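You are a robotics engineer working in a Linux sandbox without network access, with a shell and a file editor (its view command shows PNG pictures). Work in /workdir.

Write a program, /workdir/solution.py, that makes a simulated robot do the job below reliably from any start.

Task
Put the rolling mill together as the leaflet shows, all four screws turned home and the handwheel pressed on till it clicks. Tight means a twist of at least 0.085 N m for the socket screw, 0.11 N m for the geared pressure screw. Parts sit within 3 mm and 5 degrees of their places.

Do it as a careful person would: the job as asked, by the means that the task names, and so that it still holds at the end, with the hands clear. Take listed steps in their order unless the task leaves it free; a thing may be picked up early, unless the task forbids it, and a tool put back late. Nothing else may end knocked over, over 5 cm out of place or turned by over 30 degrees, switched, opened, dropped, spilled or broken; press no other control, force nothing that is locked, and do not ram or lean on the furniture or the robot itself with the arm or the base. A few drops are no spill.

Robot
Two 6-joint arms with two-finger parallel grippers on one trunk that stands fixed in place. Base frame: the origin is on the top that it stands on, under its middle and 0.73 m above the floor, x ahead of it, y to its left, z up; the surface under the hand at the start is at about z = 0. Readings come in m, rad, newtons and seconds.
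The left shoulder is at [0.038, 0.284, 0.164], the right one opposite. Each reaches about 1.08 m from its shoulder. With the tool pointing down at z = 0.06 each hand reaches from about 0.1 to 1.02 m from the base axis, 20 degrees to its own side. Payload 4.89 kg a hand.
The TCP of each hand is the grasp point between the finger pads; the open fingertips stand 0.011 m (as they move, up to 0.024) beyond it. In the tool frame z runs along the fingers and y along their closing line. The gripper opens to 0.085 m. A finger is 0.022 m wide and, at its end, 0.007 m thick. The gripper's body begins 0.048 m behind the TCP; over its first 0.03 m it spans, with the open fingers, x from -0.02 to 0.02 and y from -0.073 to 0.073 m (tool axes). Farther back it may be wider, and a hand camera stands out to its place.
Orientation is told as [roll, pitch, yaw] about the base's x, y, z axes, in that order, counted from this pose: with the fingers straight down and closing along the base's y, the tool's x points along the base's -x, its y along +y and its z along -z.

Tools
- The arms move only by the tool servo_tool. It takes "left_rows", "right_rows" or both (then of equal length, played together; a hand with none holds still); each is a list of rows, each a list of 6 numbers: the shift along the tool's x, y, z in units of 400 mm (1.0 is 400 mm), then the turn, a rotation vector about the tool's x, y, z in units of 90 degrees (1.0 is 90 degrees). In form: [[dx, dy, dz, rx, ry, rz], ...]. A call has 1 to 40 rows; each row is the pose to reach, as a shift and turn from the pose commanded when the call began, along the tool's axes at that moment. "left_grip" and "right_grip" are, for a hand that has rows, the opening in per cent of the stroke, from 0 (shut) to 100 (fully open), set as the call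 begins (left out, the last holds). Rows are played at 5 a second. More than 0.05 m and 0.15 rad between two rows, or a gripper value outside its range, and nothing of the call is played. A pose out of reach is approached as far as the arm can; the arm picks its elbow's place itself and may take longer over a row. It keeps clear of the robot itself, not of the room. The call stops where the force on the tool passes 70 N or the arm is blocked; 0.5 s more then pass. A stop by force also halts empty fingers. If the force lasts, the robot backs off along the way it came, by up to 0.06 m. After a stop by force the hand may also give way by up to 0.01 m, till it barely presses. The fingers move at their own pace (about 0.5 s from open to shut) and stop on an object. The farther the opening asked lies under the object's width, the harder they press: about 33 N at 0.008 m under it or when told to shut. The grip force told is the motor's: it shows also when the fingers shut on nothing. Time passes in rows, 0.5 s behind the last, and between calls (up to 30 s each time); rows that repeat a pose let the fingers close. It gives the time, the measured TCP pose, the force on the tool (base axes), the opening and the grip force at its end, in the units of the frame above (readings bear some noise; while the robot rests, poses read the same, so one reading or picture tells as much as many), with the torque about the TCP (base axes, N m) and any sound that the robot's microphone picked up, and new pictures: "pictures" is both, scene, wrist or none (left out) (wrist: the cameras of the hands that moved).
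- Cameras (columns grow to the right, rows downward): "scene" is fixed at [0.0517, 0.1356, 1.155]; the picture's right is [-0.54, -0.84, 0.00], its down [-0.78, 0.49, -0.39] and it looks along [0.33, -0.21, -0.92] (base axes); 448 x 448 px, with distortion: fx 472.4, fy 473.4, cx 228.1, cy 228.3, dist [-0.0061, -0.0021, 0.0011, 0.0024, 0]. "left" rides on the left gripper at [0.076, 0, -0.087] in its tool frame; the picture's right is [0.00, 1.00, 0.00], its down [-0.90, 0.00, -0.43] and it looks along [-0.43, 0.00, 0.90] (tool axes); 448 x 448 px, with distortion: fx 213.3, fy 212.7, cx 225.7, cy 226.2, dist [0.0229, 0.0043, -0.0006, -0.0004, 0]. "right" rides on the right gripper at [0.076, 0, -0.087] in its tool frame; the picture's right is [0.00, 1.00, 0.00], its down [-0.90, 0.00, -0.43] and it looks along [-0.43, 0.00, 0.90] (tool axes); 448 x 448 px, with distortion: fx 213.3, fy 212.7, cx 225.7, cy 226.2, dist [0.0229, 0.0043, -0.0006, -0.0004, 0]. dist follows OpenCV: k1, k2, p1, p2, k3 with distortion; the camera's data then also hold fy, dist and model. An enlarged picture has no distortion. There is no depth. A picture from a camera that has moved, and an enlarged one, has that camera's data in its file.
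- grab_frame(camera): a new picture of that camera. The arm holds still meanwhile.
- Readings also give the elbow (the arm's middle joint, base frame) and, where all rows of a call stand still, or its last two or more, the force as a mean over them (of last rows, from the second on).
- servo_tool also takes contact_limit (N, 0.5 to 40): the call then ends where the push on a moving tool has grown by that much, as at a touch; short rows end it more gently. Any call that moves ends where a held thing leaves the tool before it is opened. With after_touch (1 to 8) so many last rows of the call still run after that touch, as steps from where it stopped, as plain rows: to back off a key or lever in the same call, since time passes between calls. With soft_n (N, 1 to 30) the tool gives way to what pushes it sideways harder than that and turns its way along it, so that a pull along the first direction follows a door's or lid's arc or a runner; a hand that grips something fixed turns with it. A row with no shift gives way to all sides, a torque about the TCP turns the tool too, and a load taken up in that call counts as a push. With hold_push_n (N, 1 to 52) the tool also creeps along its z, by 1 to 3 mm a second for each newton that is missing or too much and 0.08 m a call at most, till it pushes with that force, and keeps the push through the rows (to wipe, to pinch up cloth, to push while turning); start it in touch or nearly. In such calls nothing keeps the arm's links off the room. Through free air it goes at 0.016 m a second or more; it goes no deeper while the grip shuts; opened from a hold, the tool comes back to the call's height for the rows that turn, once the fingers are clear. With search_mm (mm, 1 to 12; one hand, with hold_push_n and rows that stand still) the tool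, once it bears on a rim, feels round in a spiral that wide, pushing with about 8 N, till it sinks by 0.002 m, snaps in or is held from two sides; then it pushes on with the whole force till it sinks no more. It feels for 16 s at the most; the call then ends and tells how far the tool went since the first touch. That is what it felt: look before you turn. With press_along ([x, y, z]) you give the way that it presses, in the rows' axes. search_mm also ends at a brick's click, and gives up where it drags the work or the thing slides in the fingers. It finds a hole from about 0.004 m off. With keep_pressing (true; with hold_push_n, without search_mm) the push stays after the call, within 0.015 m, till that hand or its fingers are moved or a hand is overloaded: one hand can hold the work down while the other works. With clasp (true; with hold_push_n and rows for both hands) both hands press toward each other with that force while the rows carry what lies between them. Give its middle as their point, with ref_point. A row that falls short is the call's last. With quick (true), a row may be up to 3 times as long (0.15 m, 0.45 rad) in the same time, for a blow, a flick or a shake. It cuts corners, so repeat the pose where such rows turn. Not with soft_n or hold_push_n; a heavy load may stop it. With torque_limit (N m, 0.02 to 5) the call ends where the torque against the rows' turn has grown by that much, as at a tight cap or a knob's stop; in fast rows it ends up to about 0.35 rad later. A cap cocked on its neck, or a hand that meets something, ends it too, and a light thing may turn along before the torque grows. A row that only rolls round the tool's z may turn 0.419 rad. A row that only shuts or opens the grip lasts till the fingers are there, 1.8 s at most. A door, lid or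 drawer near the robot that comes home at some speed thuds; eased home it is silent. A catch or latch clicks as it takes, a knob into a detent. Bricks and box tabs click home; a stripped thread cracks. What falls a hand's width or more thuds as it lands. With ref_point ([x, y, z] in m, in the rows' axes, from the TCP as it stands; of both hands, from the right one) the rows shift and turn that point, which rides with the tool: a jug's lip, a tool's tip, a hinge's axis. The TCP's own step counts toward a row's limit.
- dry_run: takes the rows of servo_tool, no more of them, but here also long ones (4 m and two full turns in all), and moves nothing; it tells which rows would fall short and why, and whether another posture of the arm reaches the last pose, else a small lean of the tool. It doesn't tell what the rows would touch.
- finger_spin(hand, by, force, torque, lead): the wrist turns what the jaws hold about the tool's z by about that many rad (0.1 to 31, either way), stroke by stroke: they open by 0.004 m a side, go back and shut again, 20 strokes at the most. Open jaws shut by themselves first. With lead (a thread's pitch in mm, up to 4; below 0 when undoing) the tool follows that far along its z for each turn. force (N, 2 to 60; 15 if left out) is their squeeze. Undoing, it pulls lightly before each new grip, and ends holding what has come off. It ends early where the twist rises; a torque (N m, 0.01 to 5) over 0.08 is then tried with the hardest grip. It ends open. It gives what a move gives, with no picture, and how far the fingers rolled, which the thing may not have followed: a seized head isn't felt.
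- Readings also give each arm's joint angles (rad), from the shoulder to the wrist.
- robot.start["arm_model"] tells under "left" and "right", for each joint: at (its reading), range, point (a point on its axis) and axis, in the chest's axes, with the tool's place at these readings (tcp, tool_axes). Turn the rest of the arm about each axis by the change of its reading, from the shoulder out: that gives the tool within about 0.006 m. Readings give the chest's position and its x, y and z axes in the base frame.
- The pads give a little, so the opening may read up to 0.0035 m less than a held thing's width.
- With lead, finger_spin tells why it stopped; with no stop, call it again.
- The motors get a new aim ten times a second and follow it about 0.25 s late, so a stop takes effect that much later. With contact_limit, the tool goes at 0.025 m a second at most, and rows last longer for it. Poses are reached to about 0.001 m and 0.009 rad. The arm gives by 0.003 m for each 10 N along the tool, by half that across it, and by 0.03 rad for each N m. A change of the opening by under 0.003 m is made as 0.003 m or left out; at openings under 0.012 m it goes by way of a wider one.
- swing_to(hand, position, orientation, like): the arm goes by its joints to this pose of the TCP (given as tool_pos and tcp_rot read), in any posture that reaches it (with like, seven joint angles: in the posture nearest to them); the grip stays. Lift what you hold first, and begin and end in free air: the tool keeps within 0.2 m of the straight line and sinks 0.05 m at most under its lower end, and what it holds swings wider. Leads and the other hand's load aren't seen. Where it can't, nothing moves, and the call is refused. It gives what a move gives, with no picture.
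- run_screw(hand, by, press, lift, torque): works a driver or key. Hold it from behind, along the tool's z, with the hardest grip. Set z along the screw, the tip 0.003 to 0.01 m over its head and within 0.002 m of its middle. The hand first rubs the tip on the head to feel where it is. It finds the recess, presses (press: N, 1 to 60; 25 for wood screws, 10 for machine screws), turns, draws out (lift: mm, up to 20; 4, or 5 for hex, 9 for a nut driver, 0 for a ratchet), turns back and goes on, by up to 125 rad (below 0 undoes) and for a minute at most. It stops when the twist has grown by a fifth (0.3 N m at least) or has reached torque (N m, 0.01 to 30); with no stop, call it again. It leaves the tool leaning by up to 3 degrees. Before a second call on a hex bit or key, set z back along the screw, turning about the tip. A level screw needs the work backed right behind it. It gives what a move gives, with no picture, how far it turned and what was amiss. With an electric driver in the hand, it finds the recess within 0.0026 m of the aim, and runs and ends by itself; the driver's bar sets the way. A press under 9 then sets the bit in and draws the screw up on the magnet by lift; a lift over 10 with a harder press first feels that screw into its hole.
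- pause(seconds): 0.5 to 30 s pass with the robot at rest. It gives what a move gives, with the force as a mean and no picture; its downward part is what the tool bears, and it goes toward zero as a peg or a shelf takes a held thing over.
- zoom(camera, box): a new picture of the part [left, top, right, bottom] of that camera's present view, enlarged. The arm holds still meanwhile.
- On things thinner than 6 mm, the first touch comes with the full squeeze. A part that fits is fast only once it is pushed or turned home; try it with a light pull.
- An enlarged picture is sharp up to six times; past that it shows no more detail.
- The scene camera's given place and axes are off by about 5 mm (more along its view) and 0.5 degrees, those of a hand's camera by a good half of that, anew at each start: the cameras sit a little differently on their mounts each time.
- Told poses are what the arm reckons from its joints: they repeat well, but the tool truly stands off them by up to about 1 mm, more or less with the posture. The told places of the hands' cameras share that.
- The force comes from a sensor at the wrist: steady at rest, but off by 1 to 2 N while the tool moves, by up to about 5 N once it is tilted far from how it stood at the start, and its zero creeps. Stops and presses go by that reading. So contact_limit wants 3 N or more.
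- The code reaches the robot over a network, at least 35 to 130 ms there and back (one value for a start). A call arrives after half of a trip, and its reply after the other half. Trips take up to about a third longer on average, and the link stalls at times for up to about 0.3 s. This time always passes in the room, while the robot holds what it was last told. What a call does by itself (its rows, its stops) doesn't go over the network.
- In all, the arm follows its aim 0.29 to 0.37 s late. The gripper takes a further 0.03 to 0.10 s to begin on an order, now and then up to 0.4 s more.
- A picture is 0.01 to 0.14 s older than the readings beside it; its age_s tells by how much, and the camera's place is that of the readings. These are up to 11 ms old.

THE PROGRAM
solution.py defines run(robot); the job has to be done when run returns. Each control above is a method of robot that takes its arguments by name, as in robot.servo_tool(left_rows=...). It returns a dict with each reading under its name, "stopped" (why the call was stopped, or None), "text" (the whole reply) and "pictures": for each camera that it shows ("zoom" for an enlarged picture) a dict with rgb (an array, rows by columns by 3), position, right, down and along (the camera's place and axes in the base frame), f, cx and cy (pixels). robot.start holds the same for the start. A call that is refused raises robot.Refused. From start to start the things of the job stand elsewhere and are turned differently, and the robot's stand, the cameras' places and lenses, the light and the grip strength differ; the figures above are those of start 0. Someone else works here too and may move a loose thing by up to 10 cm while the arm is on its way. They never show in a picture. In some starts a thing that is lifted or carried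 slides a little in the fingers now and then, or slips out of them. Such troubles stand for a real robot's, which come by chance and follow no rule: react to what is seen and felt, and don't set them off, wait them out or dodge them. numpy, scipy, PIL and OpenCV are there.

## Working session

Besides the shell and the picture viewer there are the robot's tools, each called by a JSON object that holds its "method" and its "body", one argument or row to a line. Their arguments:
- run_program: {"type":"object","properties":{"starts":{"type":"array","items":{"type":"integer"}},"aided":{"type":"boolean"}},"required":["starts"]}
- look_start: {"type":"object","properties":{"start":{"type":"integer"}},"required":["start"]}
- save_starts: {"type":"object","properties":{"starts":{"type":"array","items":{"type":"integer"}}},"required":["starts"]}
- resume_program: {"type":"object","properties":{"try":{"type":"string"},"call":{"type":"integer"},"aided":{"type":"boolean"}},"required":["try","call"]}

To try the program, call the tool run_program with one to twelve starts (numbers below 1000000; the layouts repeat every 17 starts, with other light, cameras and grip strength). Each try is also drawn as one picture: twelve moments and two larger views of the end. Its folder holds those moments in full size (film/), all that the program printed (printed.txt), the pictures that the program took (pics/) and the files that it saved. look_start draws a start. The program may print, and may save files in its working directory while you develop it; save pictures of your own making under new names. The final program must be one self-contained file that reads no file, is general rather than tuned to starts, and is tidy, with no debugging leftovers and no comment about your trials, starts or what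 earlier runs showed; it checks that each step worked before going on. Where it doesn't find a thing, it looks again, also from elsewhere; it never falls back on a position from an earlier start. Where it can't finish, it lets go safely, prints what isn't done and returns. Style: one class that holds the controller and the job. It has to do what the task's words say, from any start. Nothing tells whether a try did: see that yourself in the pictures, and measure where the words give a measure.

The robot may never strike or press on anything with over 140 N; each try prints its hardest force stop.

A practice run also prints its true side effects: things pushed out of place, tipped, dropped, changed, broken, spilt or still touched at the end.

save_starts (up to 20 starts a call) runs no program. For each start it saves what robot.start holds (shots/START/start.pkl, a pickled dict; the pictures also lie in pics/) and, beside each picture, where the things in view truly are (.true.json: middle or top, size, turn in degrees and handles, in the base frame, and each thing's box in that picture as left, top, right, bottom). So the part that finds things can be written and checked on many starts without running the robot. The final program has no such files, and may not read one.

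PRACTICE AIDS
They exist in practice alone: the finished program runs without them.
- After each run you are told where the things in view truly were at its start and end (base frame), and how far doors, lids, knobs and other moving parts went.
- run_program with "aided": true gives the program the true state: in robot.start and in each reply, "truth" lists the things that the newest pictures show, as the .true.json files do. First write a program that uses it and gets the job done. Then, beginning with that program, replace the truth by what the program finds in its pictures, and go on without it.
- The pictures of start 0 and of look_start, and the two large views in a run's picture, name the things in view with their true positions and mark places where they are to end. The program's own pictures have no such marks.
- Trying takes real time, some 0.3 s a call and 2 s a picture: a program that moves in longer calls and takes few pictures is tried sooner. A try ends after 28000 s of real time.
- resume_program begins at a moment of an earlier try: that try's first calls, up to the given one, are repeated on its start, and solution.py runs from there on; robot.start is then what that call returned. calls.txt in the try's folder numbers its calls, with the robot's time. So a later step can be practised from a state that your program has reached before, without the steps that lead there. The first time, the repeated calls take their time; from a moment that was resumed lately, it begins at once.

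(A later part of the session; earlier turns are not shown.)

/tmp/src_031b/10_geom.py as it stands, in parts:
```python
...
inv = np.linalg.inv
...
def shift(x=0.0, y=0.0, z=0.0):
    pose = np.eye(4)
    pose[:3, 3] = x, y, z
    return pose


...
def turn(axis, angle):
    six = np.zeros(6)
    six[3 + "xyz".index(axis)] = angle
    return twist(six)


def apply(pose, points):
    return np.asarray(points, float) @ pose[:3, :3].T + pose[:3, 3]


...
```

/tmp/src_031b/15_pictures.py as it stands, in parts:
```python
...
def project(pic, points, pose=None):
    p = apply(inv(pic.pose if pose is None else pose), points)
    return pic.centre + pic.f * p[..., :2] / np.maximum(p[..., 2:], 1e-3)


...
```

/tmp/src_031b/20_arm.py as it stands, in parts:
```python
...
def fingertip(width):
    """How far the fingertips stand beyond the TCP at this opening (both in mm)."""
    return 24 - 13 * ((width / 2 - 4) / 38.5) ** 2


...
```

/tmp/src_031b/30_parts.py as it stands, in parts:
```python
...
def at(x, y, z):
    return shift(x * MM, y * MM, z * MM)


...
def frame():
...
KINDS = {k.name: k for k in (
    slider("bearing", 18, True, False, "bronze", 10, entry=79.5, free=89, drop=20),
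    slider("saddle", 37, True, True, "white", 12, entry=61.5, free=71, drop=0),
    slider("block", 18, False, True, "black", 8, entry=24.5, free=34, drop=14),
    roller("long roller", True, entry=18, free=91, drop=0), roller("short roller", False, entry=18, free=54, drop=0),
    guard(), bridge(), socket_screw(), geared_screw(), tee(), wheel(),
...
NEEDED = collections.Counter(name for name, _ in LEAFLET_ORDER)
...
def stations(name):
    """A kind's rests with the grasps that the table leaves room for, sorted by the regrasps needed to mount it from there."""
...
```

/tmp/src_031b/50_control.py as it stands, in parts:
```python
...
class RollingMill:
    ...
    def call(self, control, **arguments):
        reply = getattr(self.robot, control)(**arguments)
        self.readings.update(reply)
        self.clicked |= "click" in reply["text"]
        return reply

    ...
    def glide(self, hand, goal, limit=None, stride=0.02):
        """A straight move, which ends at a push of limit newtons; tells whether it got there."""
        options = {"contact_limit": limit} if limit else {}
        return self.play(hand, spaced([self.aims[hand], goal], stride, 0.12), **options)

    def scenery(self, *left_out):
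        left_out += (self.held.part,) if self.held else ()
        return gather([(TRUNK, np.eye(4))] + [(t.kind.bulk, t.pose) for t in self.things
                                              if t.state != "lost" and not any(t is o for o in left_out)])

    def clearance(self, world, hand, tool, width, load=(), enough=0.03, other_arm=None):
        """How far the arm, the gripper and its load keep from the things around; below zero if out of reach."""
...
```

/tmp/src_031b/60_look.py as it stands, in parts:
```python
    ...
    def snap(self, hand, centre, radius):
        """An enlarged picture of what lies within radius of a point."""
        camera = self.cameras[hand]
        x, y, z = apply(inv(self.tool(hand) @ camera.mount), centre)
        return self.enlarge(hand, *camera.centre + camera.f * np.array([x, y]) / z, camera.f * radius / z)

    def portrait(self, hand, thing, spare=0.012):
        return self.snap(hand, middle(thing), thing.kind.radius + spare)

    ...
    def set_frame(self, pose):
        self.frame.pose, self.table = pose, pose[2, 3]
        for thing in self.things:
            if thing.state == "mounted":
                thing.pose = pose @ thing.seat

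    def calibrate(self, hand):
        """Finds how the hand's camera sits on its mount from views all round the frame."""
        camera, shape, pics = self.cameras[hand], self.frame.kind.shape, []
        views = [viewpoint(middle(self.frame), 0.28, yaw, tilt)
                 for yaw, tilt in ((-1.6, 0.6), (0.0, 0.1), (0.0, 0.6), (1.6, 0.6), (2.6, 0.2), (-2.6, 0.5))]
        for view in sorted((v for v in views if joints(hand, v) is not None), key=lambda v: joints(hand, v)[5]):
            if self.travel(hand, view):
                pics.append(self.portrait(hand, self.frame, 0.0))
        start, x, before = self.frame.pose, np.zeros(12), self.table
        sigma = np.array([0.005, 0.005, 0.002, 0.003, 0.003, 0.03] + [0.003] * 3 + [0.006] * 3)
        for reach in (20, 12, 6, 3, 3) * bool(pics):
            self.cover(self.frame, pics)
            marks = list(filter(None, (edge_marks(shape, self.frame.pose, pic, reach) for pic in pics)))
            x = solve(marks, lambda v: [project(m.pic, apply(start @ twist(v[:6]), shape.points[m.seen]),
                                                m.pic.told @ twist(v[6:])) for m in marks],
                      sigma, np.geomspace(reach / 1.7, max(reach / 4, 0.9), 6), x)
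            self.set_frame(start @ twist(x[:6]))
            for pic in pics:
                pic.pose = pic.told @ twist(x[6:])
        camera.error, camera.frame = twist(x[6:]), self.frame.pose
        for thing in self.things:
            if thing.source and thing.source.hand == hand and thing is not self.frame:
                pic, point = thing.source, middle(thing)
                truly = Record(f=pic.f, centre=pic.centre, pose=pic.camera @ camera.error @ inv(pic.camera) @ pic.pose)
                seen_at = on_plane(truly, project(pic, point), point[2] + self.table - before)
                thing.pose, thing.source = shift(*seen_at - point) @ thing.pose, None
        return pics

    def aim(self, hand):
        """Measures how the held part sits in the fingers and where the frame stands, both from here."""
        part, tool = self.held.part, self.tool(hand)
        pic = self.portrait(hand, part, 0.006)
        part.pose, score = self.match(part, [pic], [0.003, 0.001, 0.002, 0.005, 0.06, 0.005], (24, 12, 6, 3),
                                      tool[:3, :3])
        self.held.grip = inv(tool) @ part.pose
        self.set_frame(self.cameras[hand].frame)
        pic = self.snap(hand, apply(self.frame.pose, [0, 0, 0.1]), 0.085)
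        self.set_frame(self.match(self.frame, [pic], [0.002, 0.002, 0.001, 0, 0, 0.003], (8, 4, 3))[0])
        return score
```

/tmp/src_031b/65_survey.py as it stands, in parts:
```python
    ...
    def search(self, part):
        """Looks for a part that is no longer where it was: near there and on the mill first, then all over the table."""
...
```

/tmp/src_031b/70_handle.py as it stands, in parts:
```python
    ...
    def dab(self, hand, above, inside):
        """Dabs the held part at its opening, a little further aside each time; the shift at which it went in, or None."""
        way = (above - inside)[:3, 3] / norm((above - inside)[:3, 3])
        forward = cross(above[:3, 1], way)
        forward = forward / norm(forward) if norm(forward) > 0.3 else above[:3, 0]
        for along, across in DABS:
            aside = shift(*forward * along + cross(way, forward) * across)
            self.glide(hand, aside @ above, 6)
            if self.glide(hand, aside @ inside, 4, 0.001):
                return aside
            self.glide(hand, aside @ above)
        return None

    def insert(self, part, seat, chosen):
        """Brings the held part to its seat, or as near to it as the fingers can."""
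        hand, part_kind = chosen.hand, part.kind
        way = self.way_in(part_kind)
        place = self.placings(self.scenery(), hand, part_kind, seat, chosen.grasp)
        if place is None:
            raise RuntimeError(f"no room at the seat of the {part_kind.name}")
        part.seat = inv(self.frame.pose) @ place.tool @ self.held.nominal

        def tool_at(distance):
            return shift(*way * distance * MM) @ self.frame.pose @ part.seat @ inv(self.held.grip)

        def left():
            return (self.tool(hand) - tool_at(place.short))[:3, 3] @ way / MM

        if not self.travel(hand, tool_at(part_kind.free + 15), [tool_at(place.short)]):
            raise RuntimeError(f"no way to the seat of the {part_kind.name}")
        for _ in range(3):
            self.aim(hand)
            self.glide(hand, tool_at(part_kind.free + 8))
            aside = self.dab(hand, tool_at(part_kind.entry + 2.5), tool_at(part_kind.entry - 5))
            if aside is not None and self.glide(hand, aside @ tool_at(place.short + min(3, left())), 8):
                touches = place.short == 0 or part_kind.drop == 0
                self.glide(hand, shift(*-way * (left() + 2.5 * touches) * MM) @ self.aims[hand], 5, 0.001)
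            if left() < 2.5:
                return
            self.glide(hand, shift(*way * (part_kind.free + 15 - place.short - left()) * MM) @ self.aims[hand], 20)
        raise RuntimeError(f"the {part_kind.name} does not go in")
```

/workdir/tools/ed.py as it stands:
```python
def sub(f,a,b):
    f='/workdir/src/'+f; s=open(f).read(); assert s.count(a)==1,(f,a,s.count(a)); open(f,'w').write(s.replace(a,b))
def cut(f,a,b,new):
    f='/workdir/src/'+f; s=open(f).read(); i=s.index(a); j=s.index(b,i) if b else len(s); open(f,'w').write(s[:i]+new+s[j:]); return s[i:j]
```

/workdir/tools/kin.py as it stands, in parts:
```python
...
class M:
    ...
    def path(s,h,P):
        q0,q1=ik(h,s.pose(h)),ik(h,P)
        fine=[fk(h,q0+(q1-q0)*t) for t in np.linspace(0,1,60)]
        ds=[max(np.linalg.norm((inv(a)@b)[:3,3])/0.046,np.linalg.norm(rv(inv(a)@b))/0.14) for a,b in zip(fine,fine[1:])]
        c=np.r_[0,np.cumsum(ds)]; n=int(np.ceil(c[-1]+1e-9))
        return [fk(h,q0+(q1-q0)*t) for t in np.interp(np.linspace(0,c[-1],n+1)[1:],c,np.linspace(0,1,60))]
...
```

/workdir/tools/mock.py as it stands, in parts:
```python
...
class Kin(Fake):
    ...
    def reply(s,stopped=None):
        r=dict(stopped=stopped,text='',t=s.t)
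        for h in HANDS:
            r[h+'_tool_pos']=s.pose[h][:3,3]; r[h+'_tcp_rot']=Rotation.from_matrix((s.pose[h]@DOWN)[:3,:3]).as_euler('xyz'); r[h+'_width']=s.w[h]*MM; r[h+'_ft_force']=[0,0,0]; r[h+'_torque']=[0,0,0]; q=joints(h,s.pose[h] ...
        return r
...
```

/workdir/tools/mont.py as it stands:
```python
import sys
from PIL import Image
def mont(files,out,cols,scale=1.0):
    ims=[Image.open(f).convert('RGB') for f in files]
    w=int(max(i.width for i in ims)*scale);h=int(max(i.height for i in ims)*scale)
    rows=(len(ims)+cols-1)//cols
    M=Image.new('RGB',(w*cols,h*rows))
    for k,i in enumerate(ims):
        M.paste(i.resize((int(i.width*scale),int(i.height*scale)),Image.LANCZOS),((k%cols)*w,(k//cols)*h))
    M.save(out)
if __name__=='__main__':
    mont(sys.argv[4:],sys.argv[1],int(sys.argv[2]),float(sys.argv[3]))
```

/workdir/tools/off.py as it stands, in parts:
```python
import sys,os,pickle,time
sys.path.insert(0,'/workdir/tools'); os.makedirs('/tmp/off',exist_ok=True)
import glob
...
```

```bash
cd /workdir && for s in 17 19; do echo == $s; awk '/STEP 10/,/STEP 11/' runs/031_start$s/log.txt | grep -e roll -e height -e TROUBLE -e "right_grip': 0" -e "left_grip': 0" | sed 's/call servo_tool//; s/{.torque_limit.: 0.1}/TL/' | cut -c1-150; done
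```

```text
== 17
[461 t600 r1186]   left {'left_grip': 0.0} w9.6 g32 F [ 0.  -0.2  0. ] T [ 0.02 -0.03 -0.01] {}
[479 t626 r1225]   left {'left_grip': 0.0} w4.4 g28 F [ 0.2 -1.3  6.7] T [0.09 0.04 0.  ] {}
[481 t630 r1229] TROUBLE the fingers missed the socket screw
[513 t681 r1297]   right {'right_grip': 0.0} w9.6 g32 F [0.2 0.1 0.6] T [-0.06  0.04  0.02] {}
[528 t698 r1328] height socket screw [5.56 0.4 ] true off [-0.87 -0.3   6.92]
[534 t705 r1338] height socket screw [5.53 0.45] true off [ 0.54 -0.08  6.48]
[537 t710 r1343]   right {'right_grip': 0.0} w9.6 g32 F [ 0.5 -2.6  1. ] T [-0.06  0.01  0.02] {}
[538 t713 r1350]  roll 5.00 TL True went 5.01 F [-0.4 -7.   2. ] Tz 0.040
[541 t719 r1358]   right {'right_grip': 0.0} w9.6 g32 F [-0.1 -4.8  0.7] T [-0.04 -0.04  0.03] {}
[542 t723 r1366]  roll 5.00 TL True went 5.00 F [ 3.5 -5.7  0.5] Tz 0.030
[545 t729 r1374]   right {'right_grip': 0.0} w9.6 g32 F [ 0.4 -3.6  0.8] T [-0.1  -0.02  0.  ] {}
[546 t733 r1383]  roll 5.00 TL True went 5.01 F [ 3.1 -5.1  0.2] Tz 0.020
[549 t739 r1392]   right {'right_grip': 0.0} w9.6 g32 F [ 1.2 -6.2  0.7] T [-0.17  0.01  0.  ] {}
[550 t742 r1398]  roll 5.00 TL True went 5.01 F [ 2.1 -6.2  0.8] Tz 0.000
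[553 t748 r1407]   right {'right_grip': 0.0} w9.6 g32 F [ 0.9 -6.6  1. ] T [-0.17 -0.02  0.  ] {}
[554 t752 r1415]  roll 5.00 TL True went 5.00 F [ 0.6 -7.   1.5] Tz 0.030
[557 t758 r1425]   right {'right_grip': 0.0} w9.6 g32 F [ 0.4 -5.3  1.2] T [-0.15  0.    0.01] {}
[558 t761 r1435]  roll 5.00 TL True went 5.00 F [ 3.1 -6.3  0.5] Tz 0.030
[561 t767 r1443]   right {'right_grip': 0.0} w10.0 g31 F [ 0.3 -5.5  0.8] T [-0.19  0.    0.02] {}
[563 t774 r1456]  roll 5.00 TL True went 5.00 F [ 9.6 -3.1  0.2] Tz 0.010
[566 t780 r1465]   right {'right_grip': 0.0} w8.5 g32 F [ 0.7 -6.   1.5] T [-0.14 -0.05  0.  ] {}
[567 t782 r1470]  roll 5.00 TL False went 0.69 F [-0.8 -0.7  0.5] Tz 0.000
[570 t785 r1475]   right {'right_grip': 0.0} w9.6 g32 F [-0.1 -3.6  0.3] T [-0.1  -0.04  0.02] {}
[571 t786 r1479]  roll 0.10 {} True went 0.10 F [ 0.3 -2.8  1. ] Tz 0.000
[572 t788 r1483]  roll 0.10 {} True went 0.10 F [ 0.7 -3.1  0.7] Tz 0.030
[573 t789 r1486]  roll 0.10 {} True went 0.10 F [0.8 0.  0.3] Tz 0.030
[574 t791 r1489]  roll 0.10 {} True went 0.10 F [-0.3  0.1  0.2] Tz 0.000
[575 t792 r1492]  roll 0.10 {} True went 0.10 F [0.3 0.3 1. ] Tz 0.020
[576 t794 r1497]  roll 0.10 {} True went 0.10 F [0.8 0.  0. ] Tz 0.010
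[577 t795 r1501]  roll 0.10 {} True went 0.10 F [ 0.2 -0.2  0.7] Tz 0.020
[578 t796 r1505]  roll 0.10 {} True went 0.10 F [0.5 0.5 0. ] Tz 0.030
[579 t798 r1509]  roll 0.10 {} True went 0.10 F [ 0.5 -0.2  0.3] Tz 0.020
[580 t799 r1513]  roll 0.10 {} True went 0.10 F [2.9 0.8 0.7] Tz 0.030
[583 t803 r1519]   right {'right_grip': 0.0} w9.6 g32 F [ 0.4 -2.9  0.5] T [-0.06  0.04  0.01] {}
[584 t806 r1524]  roll 5.00 TL False went 1.53 F [ 0.7 -0.8  0.3] Tz -0.020
[587 t810 r1528]   right {'right_grip': 0.0} w8.8 g32 F [ 0.3 -3.1  0.5] T [-0.05  0.08 -0.03] {}
[588 t811 r1530]  roll 0.10 {} True went 0.10 F [ 0.  -3.9  0.9] Tz 0.050
[589 t812 r1533]  roll 0.10 {} True went 0.10 F [ 0.5 -3.9  0.2] Tz 0.120
[590 t815 r1537]  roll 0.30 {} True went 0.30 F [ 0.2 -3.7  0.3] Tz 0.130
[594 t817 r1541] height socket screw [-0.46  0.43] true off [ 0.51 -0.49  0.25]
== 19
[380 t483 r963]   left {'left_grip': 0.0} w9.6 g36 F [ 0.1 -0.1  0.4] T [0.   0.04 0.04] {}
[418 t542 r1057]   right {'right_grip': 0.0} w9.6 g36 F [0.6 0.1 0.1] T [-0.03  0.07  0.03] {}
[434 t561 r1099] height socket screw [6.15 0.45] true off [-0.56 -0.44  6.28]
[440 t569 r1110] height socket screw [6.27 0.48] true off [0.29 0.14 5.79]
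[443 t573 r1116]   right {'right_grip': 0.0} w9.6 g36 F [0.8 0.6 0.8] T [0.04 0.12 0.02] {}
[444 t577 r1124]  roll 5.00 TL True went 5.00 F [0.1 0.9 2.4] Tz 0.020
[447 t582 r1133]   right {'right_grip': 0.0} w9.6 g36 F [0.3 0.8 0.2] T [0.06 0.09 0.01] {}
[448 t586 r1140]  roll 5.00 TL True went 5.00 F [1.9 1.  1. ] Tz 0.000
[451 t592 r1147]   right {'right_grip': 0.0} w9.6 g36 F [ 1.  -0.8  0.3] T [-0.08  0.13 -0.01] {}
[452 t594 r1151]  roll 5.00 TL False went 1.71 F [0.8 0.4 0.7] Tz 0.030
[455 t598 r1157]   right {'right_grip': 0.0} w9.6 g35 F [ 0.9 -1.6 -0.5] T [-0.06  0.08  0.01] {}
[456 t599 r1160]  roll 0.10 {} True went 0.10 F [0.2 0.6 0. ] Tz 0.020
[457 t601 r1163]  roll 0.10 {} True went 0.10 F [0.6 0.1 0.4] Tz 0.010
[458 t602 r1166]  roll 0.10 {} True went 0.10 F [ 0.8  0.  -0.1] Tz 0.020
[459 t604 r1169]  roll 0.10 {} True went 0.10 F [ 0.9  0.6 -0.2] Tz 0.010
[460 t605 r1172]  roll 0.10 {} True went 0.10 F [ 0.7 -0.2  0.9] Tz 0.020
[461 t607 r1175]  roll 0.10 {} True went 0.10 F [1.3 0.5 0.1] Tz 0.020
[462 t608 r1177]  roll 0.10 {} True went 0.10 F [0.2 0.3 0. ] Tz 0.020
[463 t610 r1180]  roll 0.10 {} True went 0.10 F [0.7 0.1 0.2] Tz 0.010
[464 t611 r1182]  roll 0.10 {} True went 0.10 F [0.3 0.2 0.2] Tz 0.020
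[465 t613 r1185]  roll 0.10 {} True went 0.10 F [ 0.8  0.2 -0.5] Tz 0.020
[468 t616 r1191]   right {'right_grip': 0.0} w9.6 g36 F [ 1.6 -1.5 -0.1] T [-0.01  0.16  0.02] {}
[469 t620 r1197]  roll 5.00 TL True went 5.00 F [ 0.7  0.9 -0.2] Tz 0.020
[472 t626 r1204]   right {'right_grip': 0.0} w9.6 g36 F [ 0.7 -1.  -0.2] T [0.06 0.07 0.02] {}
[473 t629 r1210]  roll 5.00 TL True went 5.00 F [ 0.3 -0.2 -0.7] Tz 0.010
[476 t635 r1216]   right {'right_grip': 0.0} w9.6 g36 F [ 3.4 -0.7  0.1] T [-0.11  0.09  0.02] {}
[477 t638 r1223]  roll 5.00 TL True went 5.01 F [1.5 0.9 0.1] Tz 0.010
[480 t644 r1232]   right {'right_grip': 0.0} w8.4 g36 F [ 1.  -0.7  0.6] T [0.   0.13 0.  ] {}
[481 t647 r1241]  roll 5.00 TL True went 5.00 F [ 3.6 -1.1  2.4] Tz 0.010
[484 t653 r1248]   right {'right_grip': 0.0} w8.8 g36 F [ 1.1 -1.4  1. ] T [-0.1   0.18  0.01] {}
[485 t658 r1260]  roll 5.00 TL False went 3.27 F [ 0.3 -0.4  0.1] Tz 0.000
[488 t663 r1268]   right {'right_grip': 0.0} w8.4 g36 F [ 0.4 -0.2  0.8] T [-0.14  0.09 -0.02] {}
[489 t664 r1270]  roll 0.10 {} True went 0.10 F [0.5 0.6 0. ] Tz 0.000
[490 t666 r1273]  roll 0.10 {} True went 0.10 F [0.6 1.1 0. ] Tz 0.000
[491 t667 r1275]  roll 0.10 {} True went 0.10 F [0.1 0.3 0.1] Tz 0.000
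[492 t669 r1278]  roll 0.10 {} True went 0.10 F [ 0.9 -0.1  0.5] Tz 0.010
[493 t670 r1281]  roll 0.10 {} True went 0.10 F [0.4 0.5 0. ] Tz 0.010
[494 t672 r1284]  roll 0.10 {} True went 0.10 F [ 0.4 -0.3  0.1] Tz 0.000
[495 t673 r1288]  roll 0.10 {} True went 0.10 F [0.4 0.3 0. ] Tz 0.000
[496 t675 r1290]  roll 0.10 {} True went 0.10 F [ 0.4  0.4 -0.9] Tz 0.010
[497 t676 r1293]  roll 0.10 {} True went 0.10 F [0.2 0.6 0. ] Tz 0.020
[498 t678 r1297]  roll 0.10 {} True went 0.10 F [ 0.7  1.  -0.1] Tz 0.020
[501 t682 r1302]   right {'right_grip': 0.0} w8.8 g36 F [ 1.   0.6 -0.5] T [-0.11  0.08  0.01] {}
[503 t687 r1313]  roll 5.00 TL False went 3.45 F [0.7 0.5 0.3] Tz -0.040
[506 t692 r1320]   right {'right_grip': 0.0} w9.6 g36 F [ 0.4 -0.7 -0.7] T [-0.11  0.04 -0.02] {}
[507 t693 r1322]  roll 0.10 {} True went 0.09 F [ 0.7  0.7 -0.5] Tz -0.050
[508 t695 r1325]  roll 0.10 {} True went 0.11 F [ 0.5  0.6 -0.6] Tz -0.030
[509 t696 r1328]  roll 0.10 {} True went 0.10 F [ 0.9  0.6 -1. ] Tz 0.100
[510 t698 r1332]  roll 0.30 {} True went 0.30 F [ 0.6  1.  -0.4] Tz 0.130
[514 t701 r1337] height socket screw [0.11 0.44] true off [ 0.11 -0.03 -0.38]
```

```bash
cd /workdir && grep -n "not turned home" runs/031*/log.txt | cut -c1-120; awk '/STEP 11/,/STEP 12/' runs/031_start25/log.txt | grep -v -e travel -e match | sed 's/call servo_tool//; s/{.torque_limit.: 0.1}/TL/' | cut -c1-230 | grep -B14 -m1 "not turned home"
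```

```text
runs/031_start25/log.txt:442:[535 t716 r1362] TROUBLE the socket screw is not turned home
```

```bash
cd /workdir && sed -n 405,446p runs/031_start25/log.txt | sed 's/call servo_tool//; s/{.torque_limit.: 0.1}/TL/' | cut -c1-250; sed -n 525,536p runs/031_start25/calls.txt | cut -c1-200
```

```text
[491 t631 r1219]   left {'left_grip': 0.0} w9.5 g34 F [-3.8 -1.3  0.6] T [-0.01  0.09  0.  ] {}
[492 t634 r1224]  roll 5.00 TL True went 5.00 F [-2.5 -2.4  0.5] Tz 0.010
[493 t636 r1226]   left {'left_grip': 18.823529411764707} w16.3 g0 F [ 0.6 -0.1  0.3] T [0.03 0.06 0.01] {}
[495 t640 r1231]   left {'left_grip': 0.0} w9.5 g34 F [-4.1 -1.   1. ] T [-0.09  0.2   0.02] {}
[496 t644 r1236]  roll 5.00 TL True went 5.00 F [-2.4 -2.3  0.1] Tz 0.010
[497 t645 r1238]   left {'left_grip': 18.823529411764707} w15.6 g0 F [ 0.7  0.2 -0.1] T [-0.02  0.09  0.02] {}
[499 t649 r1243]   left {'left_grip': 0.0} w9.5 g33 F [-4.9 -1.5  0.4] T [-0.06  0.11  0.  ] {}
[500 t653 r1249]  roll 5.00 TL True went 4.99 F [-1.9 -2.4  0.9] Tz 0.010
[501 t654 r1251]   left {'left_grip': 18.823529411764707} w15.6 g0 F [ 1.1  0.7 -0.4] T [-0.09  0.14  0.  ] {}
[503 t659 r1256]   left {'left_grip': 0.0} w9.5 g34 F [-4.6 -3.2  0.8] T [ 0.01  0.2  -0.01] {}
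[504 t662 r1262]  roll 5.00 TL True went 5.00 F [-6.  -1.1  3.3] Tz 0.010
[505 t664 r1264]   left {'left_grip': 18.823529411764707} w15.6 g0 F [ 0.4 -0.3  0.3] T [0.04 0.05 0.  ] {}
[507 t668 r1269]   left {'left_grip': 0.0} w9.1 g34 F [-6.2 -0.9  0.8] T [-0.11  0.13  0.  ] {}
[508 t672 r1279]  roll 5.00 TL True went 5.00 F [-2.1 -1.9  0.4] Tz 0.010
[509 t673 r1281]   left {'left_grip': 18.823529411764707} w15.6 g0 F [ 1.4 -0.1  0.3] T [0.02 0.2  0.  ] {}
[511 t678 r1288]   left {'left_grip': 0.0} w9.5 g34 F [-5.4 -1.5  0.9] T [0.02 0.3  0.01] {}
[513 t685 r1307]  roll 5.00 TL True went 5.00 F [-6.2 -5.1  1. ] Tz -0.010
[514 t686 r1309]   left {'left_grip': 18.823529411764707} w15.6 g0 F [0.3 0.  0.6] T [0.01 0.03 0.  ] {}
[516 t691 r1315]   left {'left_grip': 0.0} w9.9 g34 F [-8.1 -0.8  1.1] T [-0.16  0.26 -0.02] {}
[517 t692 r1317]   left TL w9.9 g34 F [-0.5  0.8  0.3] T [-0.03  0.    0.  ] {'stopped': 'stopped in row 4 (left hand): the torque grew by the amount asked; the commanded pose is now the measured one'}
[517 t692 r1317]  roll 5.00 TL False went 0.18 F [-0.5  0.8  0.3] Tz 0.000
[518 t693 r1318]   left {'left_grip': 18.823529411764707} w15.6 g0 F [0.1 0.2 0.2] T [-0.02  0.01  0.01] {}
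[520 t695 r1322]   left {'left_grip': 0.0} w9.5 g34 F [-0.8  0.   0.3] T [0.01 0.03 0.01] {}
[521 t697 r1325]  roll 0.10 {} True went 0.10 F [1.2 0.3 0. ] Tz 0.000
[522 t698 r1328]  roll 0.10 {} True went 0.09 F [0.2 0.7 0.2] Tz 0.020
[523 t700 r1331]  roll 0.10 {} True went 0.10 F [0.9 0.1 0. ] Tz 0.020
[524 t701 r1335]  roll 0.10 {} True went 0.10 F [1.  0.  0.2] Tz 0.010
[525 t703 r1338]  roll 0.10 {} True went 0.10 F [0.3 0.  0.4] Tz 0.020
[526 t704 r1340]  roll 0.10 {} True went 0.10 F [0.5 0.9 0.6] Tz 0.010
[527 t706 r1344]  roll 0.10 {} True went 0.09 F [0.7 0.6 0.1] Tz 0.020
[528 t707 r1347]  roll 0.10 {} True went 0.10 F [0.4 0.3 0.2] Tz 0.020
[529 t708 r1350]  roll 0.10 {} True went 0.10 F [0.6 0.2 0.1] Tz 0.000
[530 t710 r1353]  roll 0.10 {} True went 0.10 F [-0.1 -0.5  0.1] Tz 0.010
[531 t711 r1354]   left {'left_grip': 18.823529411764707} w16.3 g0 F [ 0.2 -0.3  0.1] T [0.04 0.02 0.  ] {}
[533 t713 r1358]   left {'left_grip': 0.0} w0.0 g24 F [-0.9  0.7  5.8] T [0.  0.1 0. ] {}
[534 t715 r1360]   left {'left_grip': 18.823529411764707} w16.0 g0 F [ 0.2  0.5 -0.1] T [-0.07  0.03  0.  ] {}
[535 t716 r1362]  glide 42.6 None True err [-0.39  0.1  -0.48 -0.09  0.17 -0.08] F [ 0.4 -0.1 -0.2]
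[535 t716 r1362] TROUBLE the socket screw is not turned home
[536 t718 r1364]  glide 30.0 15 True err [ 0.06 -0.19 -0.2   0.    0.   -0.  ] F [ 0.7  0.  -0.2]
[537 t718 r1365]  match bridged frame 1 score 0.68 at [379.02 -64.31  84.74] moved [-0.1   0.34  0.3  -0.   -0.    0.  ]
[538 t718 r1366]  match socket screw 1 score 0.47 at [353.86 -32.25 133.69] moved [-0.23  0.02  0.45 -0.07 -0.11  0.01]
[538 t718 r1366] height socket screw [0.45 0.47] true off [-1.08 -0.73 -1.24]
525 702.6 s servo_tool
526 704.0 s servo_tool
527 705.5 s servo_tool
528 706.9 s servo_tool
529 708.3 s servo_tool
530 709.8 s servo_tool
531 710.8 s servo_tool
532 712.2 s servo_tool
533 713.3 s servo_tool
534 714.7 s servo_tool
535 716.0 s servo_tool
536 717.8 s servo_tool
```

```bash
cd /workdir && awk '/STEP 8/,/STEP 9/' runs/031_start17/log.txt | grep -e "match guard" -e TROUBLE -e examined -e "grip guard" -e "glide.* [458] False" | cut -c1-200; ls runs/031_start17/v | awk -F_ '$1>=325 && $1<=420' | tr '\n' ' '
```

```text
[348 t422 r845] examined guard True [455.54 237.2   58.56] up [0. 0. 1.] true off [ 0.46 -0.2   0.44] 0.74/142(0) 0.74/142(0) 0.58/113(315) 0.58/113(315)
[348 t422 r845] grip guard left cost 0.07 open 74 tool z [-0.  0. -1.] at [455.54 237.2  114.92]
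[356 t435 r870]  match guard 1 score 0.30 at [377.7   -9.31 208.66] moved [ 0.38  0.89  1.3   0.05  0.25 -0.03]
[360 t439 r879]  glide 25.1 4 False err [  0.01   0.64 -25.09  -0.14  -0.14  -0.24] F [ 0.7 -0.1  0.5]
[363 t442 r887]  glide 24.3 4 False err [ -2.78   0.34 -24.17  -0.13   0.14   0.28] F [0.8 0.3 0.2]
[366 t446 r896]  glide 23.1 4 False err [  3.94   0.02 -18.11   0.27   0.14   0.22] F [-0.1  0.7  1. ]
[370 t456 r920]  glide 105.0 8 False err [ -0.64   0.93 -16.28   0.27   0.09   0.05] F [0.6 0.2 1.1]
[372 t462 r937]  match guard 1 score 0.24 at [374.85  -8.8  209.9 ] moved [ 0.86 -1.12  0.35 -0.09  1.2  -0.03]
[377 t471 r957]  glide 104.7 8 False err [ -0.57  -0.22 -16.23  -0.16  -0.03   0.01] F [0.3 0.  0.1]
[379 t476 r970]  match guard 1 score 0.15 at [376.56  -9.47 210.09] moved [ 0.06 -0.34  0.09  0.02  1.21 -0.03]
[384 t486 r991]  glide 104.6 8 False err [ -0.82   0.22 -16.12   0.08  -0.14  -0.07] F [0.7 0.1 1.2]
[385 t491 r1002] TROUBLE the guard does not go in
[388 t498 r1015]  glide 37.2 5 False err [-0.05  0.04 -8.45 -0.02 -0.1   0.05] F [ 0.5 -0.3  0. ]
[397 t509 r1034] examined guard True [455.37 233.11  59.43] up [ 0. -0.  1.] true off [ 1.63  0.89 -0.43] 0.66/182(0) 0.66/182(0) 0.66/182(0) 0.50/119(314)
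[397 t509 r1034] grip guard left cost 0.15 open 74 tool z [ 0.  0. -1.] at [455.37 233.11 115.79]
[407 t529 r1069]  match guard 1 score 0.73 at [377.02  -8.43 209.4 ] moved [-0.28  0.41  1.13 -0.04  0.3   0.  ]
[413 t540 r1092]  glide 5.5 5 False err [-0.17 -0.16 -3.16 -0.05  0.14  0.03] F [ 0.2 -0.4  0.6]
[418 t544 r1100]  match guard 1 score 0.72 at [377.12  -8.5   69.76] moved [ 0.16 -0.09 -0.18 -0.09  0.29  0.26]
0330_042a.jpg 0331_043a.jpg 0340_044a.jpg 0341_045a.jpg 0348_046a.jpg 0348_046b.jpg 0356_047a.jpg 0357_048a.jpg 0372_049a.jpg 0373_050a.jpg 0379_051a.jpg 0380_052a.jpg 0397_053a.jpg 0397_053b.jpg 0407_054a.jpg 0408_055a.jpg 0417_056a.jpg 0418_057a.jpg 
```

```bash
cd /workdir && python tools/mont.py /tmp/m.png 3 1.0 runs/031_start17/v/0356_047a.jpg runs/031_start17/v/0379_051a.jpg runs/031_start17/v/0407_054a.jpg; awk '/STEP 8/,/STEP 9/' runs/031_start17/log.txt | sed -n 2,22p | cut -c1-200
```

```text
[342 t416 r835]  call servo_tool left {'left_grip': 87.05882352941177} w74.7 g0 F [ 0.7 -0.1 -0.2] T [ 0.04  0.07 -0.01] {}
[344 t419 r839]  travel left [393.86 238.52 201.38] True err [ 1.51  0.18  0.06  0.07  0.06 -0.17]
[347 t422 r843]  travel left [454.06 238.52 215.76] True err [ 0.08  0.4  -0.24  0.11  0.06 -0.  ]
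[348 t422 r845] examined guard True [455.54 237.2   58.56] up [0. 0. 1.] true off [ 0.46 -0.2   0.44] 0.74/142(0) 0.74/142(0) 0.58/113(315) 0.58/113(315)
[348 t422 r845] grip guard left cost 0.07 open 74 tool z [-0.  0. -1.] at [455.54 237.2  114.92]
[349 t424 r847]  glide 41.1 None True err [-0.21 -0.67  0.02  0.11  0.    0.14] F [ 0.  -0.4  0.3]
[350 t426 r851]  glide 56.0 6 True err [-0.23 -0.16  0.02  0.11  0.    0.14] F [0.5 0.1 0.6]
[351 t427 r852]  glide 4.0 6 True err [-0.3  -0.28  0.52  0.11  0.    0.14] F [ 0.6 -0.1  1.1]
[352 t429 r856]  call servo_tool left {'left_grip': 0.0} w54.0 g32 F [0.2 0.1 0.5] T [-0.02 -0.01  0.01] {}
[353 t431 r859]  glide 40.1 None True err [ 0.3  -0.24 -0.28  0.11 -0.   -0.15] F [ 0.2 -0.1 -1.3]
[355 t435 r869]  travel left [376.74  -9.59 266.77] True err [-0.71 -0.04  0.57 -0.01  0.18 -0.08]
[356 t435 r870]  match guard 1 score 0.30 at [377.7   -9.31 208.66] moved [ 0.38  0.89  1.3   0.05  0.25 -0.03]
[357 t435 r872]  match frame 1 score 0.53 at [377.46 -65.07  67.67] moved [ 0.35 -0.17 -0.26 -0.   -0.   -0.01]
[358 t436 r874]  glide 5.4 None True err [ 0.18  0.62  0.41 -0.02 -0.14 -0.24] F [ 0.6  0.2 -0.4]
[359 t437 r876]  call servo_tool left {'contact_limit': 6} w54.0 g31 F [ 0.5 -0.1  0.8] T [-0.02  0.01  0.01] {'stopped': 'touch'}
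[359 t437 r876]  glide 18.1 6 False err [  0.06   0.64 -17.59  -0.14  -0.14  -0.24] F [ 0.5 -0.1  0.8]
[360 t439 r879]  call servo_tool left {'contact_limit': 4} w54.0 g32 F [ 0.7 -0.1  0.5] T [-0.02  0.03  0.01] {'stopped': 'touch'}
[360 t439 r879]  glide 25.1 4 False err [  0.01   0.64 -25.09  -0.14  -0.14  -0.24] F [ 0.7 -0.1  0.5]
[361 t439 r881]  glide 17.6 None False err [  0.36   0.04 -17.09  -0.37  -0.26  -0.24] F [-5.4  5.8 38.8]
[362 t440 r884]  call servo_tool left {'contact_limit': 6} w54.0 g32 F [0.  0.3 0. ] T [-0.01  0.01  0.  ] {'stopped': 'touch'}
[362 t440 r884]  glide 17.1 6 False err [ -1.54   0.84 -16.78  -0.14  -0.26  -0.24] F [0.  0.3 0. ]
```

View /tmp/m.png

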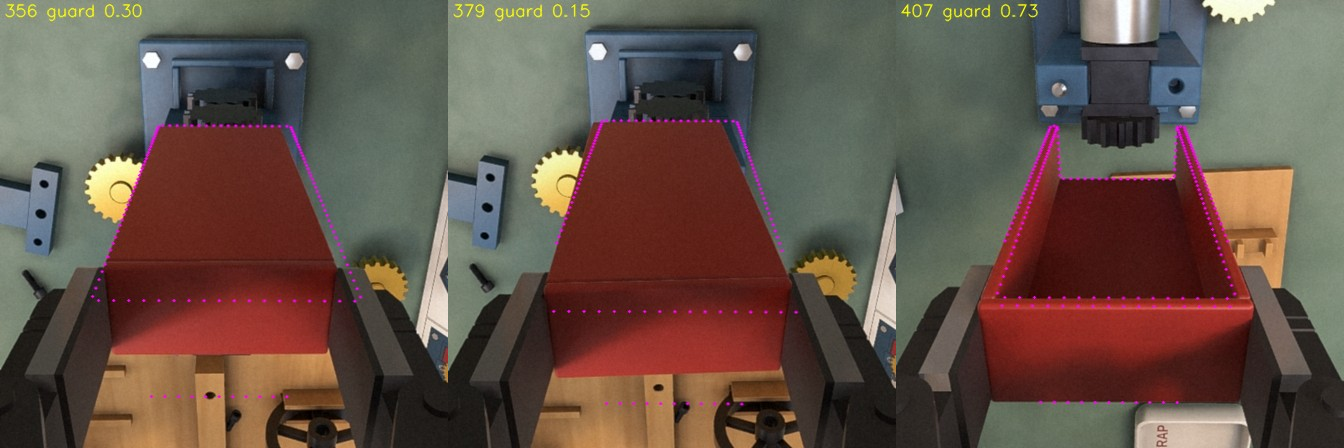

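```bash
cd /workdir && python - <<'E'
import glob,re,collections
D=collections.defaultdict(list)
for f in glob.glob('runs/03[01]_*/log.txt'):
    L=open(f).read().split('\n')
    for a,b in zip(L,L[1:]):
        m=re.search(r'match (.*) 1 score ([\d.]+) at \[(.*?)\] moved \[(.*?)\]',a)
        if m and 'frame' not in m[1] and re.search('match .*frame',b):
            v=[float(x) for x in m[4].split()]; D[m[1]].append('%s(%.0f,%.0f,%.0f)'%(m[2][1:],v[0],v[2],v[4]))
for k,v in D.items(): print(k,' '.join(v))
E
```

```text
bearing .55(0,0,-0) .55(-0,0,-0) .54(-0,-0,-0) .66(1,-1,-0) .69(-0,0,0) .64(-1,-1,-0) .66(1,0,-0) .71(0,-1,-0) .70(-1,-0,-0) .71(-1,-1,-0) .72(-0,-0,0)
long roller .54(-0,0,-1) .60(-0,0,0) .48(-0,-0,-1) .56(-1,1,-2) .56(-1,0,-1)
wheel .54(0,-0,-0) .65(-0,-1,0)
bridge .66(0,-0,-0) .72(0,-0,0) .68(-1,-1,0) .70(-0,-2,1) .75(0,-0,0)
geared screw .70(2,-0,-0) .70(0,-0,-0) .85(1,-1,0)
tee .36(0,-0,-1) .17(1,1,1)
saddle .67(-2,3,0) .69(-0,0,0) .65(0,-1,0) .62(-0,-1,0) .73(-1,-1,0) .71(-0,-1,0) .73(2,1,0) .74(0,1,0)
short roller .57(1,1,1) .47(-1,0,-1) .49(-0,-0,-1) .50(-0,-0,-1)
block .67(-1,0,-0) .70(-0,-0,0) .66(1,-2,-0) .70(0,2,1) .70(-1,-1,0) .71(-1,-1,-0) .74(-0,-0,0) .73(-0,1,0)
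guard .56(0,2,-0) .30(0,1,0) .24(1,0,1) .15(0,0,1) .73(-0,1,0) .55(-0,5,-2) .75(-1,1,1)
socket screw .40(-1,-1,3) .43(-0,0,3) .38(-0,1,2) .43(-1,1,3) .45(0,0,3)
```

```bash
cd /workdir && cat > /tmp/e1.py <<'E'
import sys; sys.path.insert(0,'/workdir/tools')
from ed import *
sub('50_control.py','''self.clicked |= "click" in reply["text"]''','''self.clicked |= any(sound in str(reply.get("heard")) for sound in ("click", "snap"))''')
sub('60_look.py','''        self.frame.pose, self.table = pose, pose[2, 3]
        for thing in self.things:
            if thing.state == "mounted":
                thing.pose = pose @ thing.seat
''','''        """Takes the frame to stand at this pose, and the table to be as high as its foot."""
        for thing in self.things:
            thing.pose = pose @ thing.seat if thing.state == "mounted" else shift(z=pose[2, 3] - self.table) @ thing.pose
        self.frame.pose, self.table = pose, pose[2, 3]
''')
sub('60_look.py','''project(pic, point), point[2] + self.table - before)''','''project(pic, point - (self.table - before) * Z), point[2])''')
cut('60_look.py','    def aim(self, hand):',None,'''    def aim(self, hand):
        """Measures how the held part sits in the fingers, where it may have slid, and where the frame stands."""
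        part, tool = self.held.part, self.tool(hand)
        pic, pads = self.portrait(hand, part, 0.008), tool @ at(0, 0, fingertip(self.held.width) - 6)
        match = functools.partial(self.match, part, [pic], [0.003, 0.001, 0.002, 0.005, 0.06, 0.005], (24, 12, 6, 3), tool[:3, :3])
        pose, score = match()
        if score < 0.55:
            slid, better = match([inv(part.pose) @ pads @ at(*-tool[2, :3] * [1, 0, 1] * way) @ turn("y", angle) @ inv(pads) @ part.pose
                                  for way in (0, 5, 10, 15, 20) for angle in (0, -0.2, 0.2, -0.4, 0.4)])
            pose = slid if better > score + 0.08 else pose
        self.held.grip = inv(tool) @ pose
        self.set_frame(self.cameras[hand].frame)
        pic = self.snap(hand, apply(self.frame.pose, [0, 0, 0.1]), 0.085)
        self.set_frame(self.match(self.frame, [pic], [0.002, 0.002, 0.001, 0, 0, 0.003], (8, 4, 3))[0])

''')
sub('70_handle.py','''            self.glide(hand, aside @ above, 6)
            if self''','''            if not self.glide(hand, aside @ above, 6):
                break
            if self''')
sub('70_handle.py','''            self.glide(hand, tool_at(part_kind.free + 8))
''','''            if self.clearance(self.scenery(), hand, tool_at(place.short), self.held.width + 7, enough=0.003) < 0:
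                raise RuntimeError(f"the {part_kind.name} has slid too far in the fingers")
            self.glide(hand, tool_at(part_kind.free + 8), 10)
''')
E
python /tmp/e1.py; cat > /tmp/st.py <<'E'
exec(open('/workdir/tools/off.py').read())
for n in NEEDED:
    k=KINDS[n]; S=stations(n)
    print(n,[(np.round(r[2,:3],2).tolist(),[(s.level,len(s.grasps)) for s in S if s.rest is r]) for r in k.rests])
E
python /tmp/st.py
```

```text
bearing [([0.0, 0.0, 1.0], [(0, 74)]), ([-1.0, 0.0, 0.0], [(1, 96)]), ([0.0, 1.0, 0.0], [(1, 66)]), ([-0.0, 0.0, -1.0], [(2, 72)])]
long roller [([0.0, 0.0, 1.0], [(0, 16)])]
saddle [([0.0, 0.0, 1.0], [(0, 194)]), ([-1.0, 0.0, 0.0], [(1, 96)]), ([0.0, 1.0, 0.0], [(1, 66)])]
short roller [([0.0, 0.0, 1.0], [(0, 16)])]
block [([0.0, 0.0, 1.0], [(0, 74)]), ([-1.0, 0.0, 0.0], [(1, 96)]), ([0.0, 1.0, 0.0], [(1, 66)]), ([-0.0, 0.0, -1.0], [(2, 72)])]
guard [([0.0, 0.0, 1.0], [(0, 120)]), ([0.0, 1.0, 0.0], [(1, 90)]), ([0.0, -1.0, 0.0], [(1, 48)]), ([-1.0, 0.0, 0.0], [(1, 32)]), ([1.0, 0.0, 0.0], [(1, 32)]), ([-0.0, 0.0, -1.0], [(2, 92)])]
bridge [([0.0, 0.0, 1.0], [(0, 52)]), ([-1.0, 0.0, 0.0], [(1, 178)]), ([-0.66, 0.0, -0.75], [(2, 148)]), ([0.0, 0.47, -0.88], [(2, 84)]), ([0.0, 1.0, 0.0], [(1, 16)])]
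socket screw [([1.0, 0.0, 0.1], [(0, 131)]), ([-0.0, 0.0, -1.0], [])]
geared screw [([0.0, 0.0, 1.0], [(0, 42)]), ([-0.84, 0.0, 0.54], [(0, 72)]), ([-0.0, 0.0, -1.0], [])]
tee [([0.0, 0.0, 1.0], [(0, 88)]), ([-0.91, 0.0, -0.41], []), ([-0.0, 0.0, -1.0], [])]
wheel [([0.0, 0.0, 1.0], [(0, 18)]), ([0.0, 1.0, 0.0], []), ([0.0, -1.0, 0.0], [])]
```

```bash
cd /workdir && grep -c "slipped out" runs/03[01]_*/log.txt; grep -h "slipped out" runs/03[01]_*/log.txt | cut -c1-100; awk '/STEP 14/,/DONE/' runs/031_start25/log.txt | grep -e "match tee" -e "match wheel" -e examined -e TROUBLE | cut -c1-170; ls runs/031_start25/v | tail -22 | tr '\n' ' '
```

```text
runs/030_start17/log.txt:0
runs/030_start19/log.txt:2
runs/030_start21/log.txt:0
runs/030_start24/log.txt:0
runs/031_start17/log.txt:0
runs/031_start19/log.txt:0
runs/031_start25/log.txt:3
runs/031_start27/log.txt:0
[368 t467 r757] TROUBLE the bearing slipped out
RuntimeError: the bearing slipped out
[171 t199 r408] TROUBLE the saddle slipped out
[256 t335 r653] TROUBLE the saddle slipped out
[821 t1211 r2243] TROUBLE the geared screw slipped out
[996 t1485 r2741] examined tee True [ 329.54 -434.3    27.82] up [ 0. -0.  1.] true off [-0.54 -0.7  -0.82] 0.54/198(1) 0.54/198(1) 0.54/198(1) 0.44/131(32)
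[1006 t1508 r2776]  match tee 1 score 0.17 at [378.53 -78.62 202.5 ] moved [ 1.18 -0.88  0.89  0.02  1.08 -0.02]
[1038 t1540 r2840]  match tee 1 score 0.69 at [379.55 -80.26 174.59] moved [ 0.33  0.24  1.03  0.24 -0.28 -9.35]
[1049 t1558 r2871] examined wheel True [ 478.38 -275.     53.09] up [-0. -0.  1.] true off [-0.38 -1.   -0.09] 0.61/67(1) 0.52/51(322) 0.34/17(335) 0.29/11(339)
[1057 t1571 r2897]  match wheel 1 score 0.65 at [ 378.9  -192.13   66.31] moved [-0.31 -0.14 -0.68 -0.02  0.11 -0.17]
[1068 t1582 r2924]  match wheel 1 score 0.67 at [ 379.45 -157.17   66.09] moved [ 0.39 -1.11 -0.27  0.26  0.03  0.2 ]
[1077 t1596 r2951]  match wheel 1 score 0.70 at [ 377.63 -154.5    67.01] moved [ 0.48  0.48 -0.32 -0.06  0.   -0.19]
[1077 t1596 r2951] TROUBLE the wheel has not clicked on
[1080 t1598 r2956]  match wheel 1 score 0.71 at [ 377.49 -154.77   66.76] moved [ 0.63  0.32 -0.36 -0.05  0.01  0.1 ]
[1088 t1607 r2976]  match wheel 1 score 0.69 at [ 377.32 -154.79   67.05] moved [ 0.42  0.3  -0.14 -0.04  0.01 -0.36]
[1088 t1607 r2976] TROUBLE the wheel has not clicked on
[1091 t1609 r2980]  match wheel 1 score 0.71 at [ 377.28 -154.56   66.94] moved [0.41 1.26 0.68 0.05 0.   0.09]
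[1099 t1618 r3000]  match wheel 1 score 0.67 at [ 377.21 -154.21   66.83] moved [0.13 1.99 0.64 0.09 0.   0.06]
[1099 t1618 r3000] TROUBLE the wheel has not clicked on
[1102 t1620 r3004]  match wheel 1 score 0.71 at [ 377.43 -154.5    66.98] moved [ 0.33  0.43 -0.27 -0.05  0.01  0.06]
[1110 t1628 r3024]  match wheel 1 score 0.68 at [ 377.07 -154.57   66.94] moved [ 0.29  0.5  -0.34 -0.07  0.01 -0.23]
[1110 t1628 r3024] TROUBLE the wheel has not clicked on
[1113 t1630 r3028]  match wheel 1 score 0.70 at [ 377.32 -154.56   66.82] moved [ 0.36  1.88  0.59  0.06 -0.   -0.03]
[1121 t1639 r3043]  match wheel 1 score 0.66 at [ 377.22 -154.32   66.94] moved [ 0.26  1.46  0.58  0.1   0.01 -0.22]
[1121 t1639 r3043] TROUBLE the wheel has not clicked on
[1124 t1641 r3047]  match wheel 1 score 0.70 at [ 377.36 -154.49   66.81] moved [ 0.37  1.66  0.51  0.08 -0.    0.03]
[1132 t1650 r3063]  match wheel 1 score 0.66 at [ 377.38 -154.72   66.96] moved [ 0.16  0.2  -0.18 -0.05  0.01 -0.09]
[1132 t1650 r3063] TROUBLE the wheel has not clicked on
[1135 t1652 r3067]  match wheel 1 score 0.70 at [ 377.42 -154.44   66.87] moved [ 0.32  1.48  0.54  0.08 -0.01 -0.05]
[1143 t1660 r3083]  match wheel 1 score 0.68 at [ 377.28 -154.75   66.89] moved [ 0.13  0.23 -0.39 -0.04  0.01 -0.16]
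[1143 t1660 r3083] TROUBLE the wheel has not clicked on
[1146 t1662 r3087]  match wheel 1 score 0.71 at [ 377.5  -154.75   67.02] moved [ 0.41  0.21 -0.3  -0.04 -0.01 -0.11]
[1154 t1671 r3102]  match wheel 1 score 0.68 at [ 377.7  -154.54   66.9 ] moved [ 0.32  0.38 -0.25 -0.04  0.   -0.33]
[1154 t1671 r3102] TROUBLE the wheel has not clicked on
1098_127a.jpg 1099_128a.jpg 1101_129a.jpg 1102_130a.jpg 1109_131a.jpg 1110_132a.jpg 1112_133a.jpg 1113_134a.jpg 1120_135a.jpg 1121_136a.jpg 1123_137a.jpg 1124_138a.jpg 1131_139a.jpg 1132_140a.jpg 1134_141a.jpg 1135_142a.jpg 1142_143a.jpg 1143_144a.jpg 1145_145a.jpg 1146_146a.jpg 1153_147a.jpg 1154_148a.jpg 
```

```bash
cd /workdir && cd runs/031_start25/v && python /workdir/tools/mont.py /tmp/m.png 3 1.0 1006_*a.jpg 0996_*b.jpg 1049_*a.jpg 1049_*b.jpg 1057_*a.jpg 1068_*a.jpg
```

```text
(no output)
```

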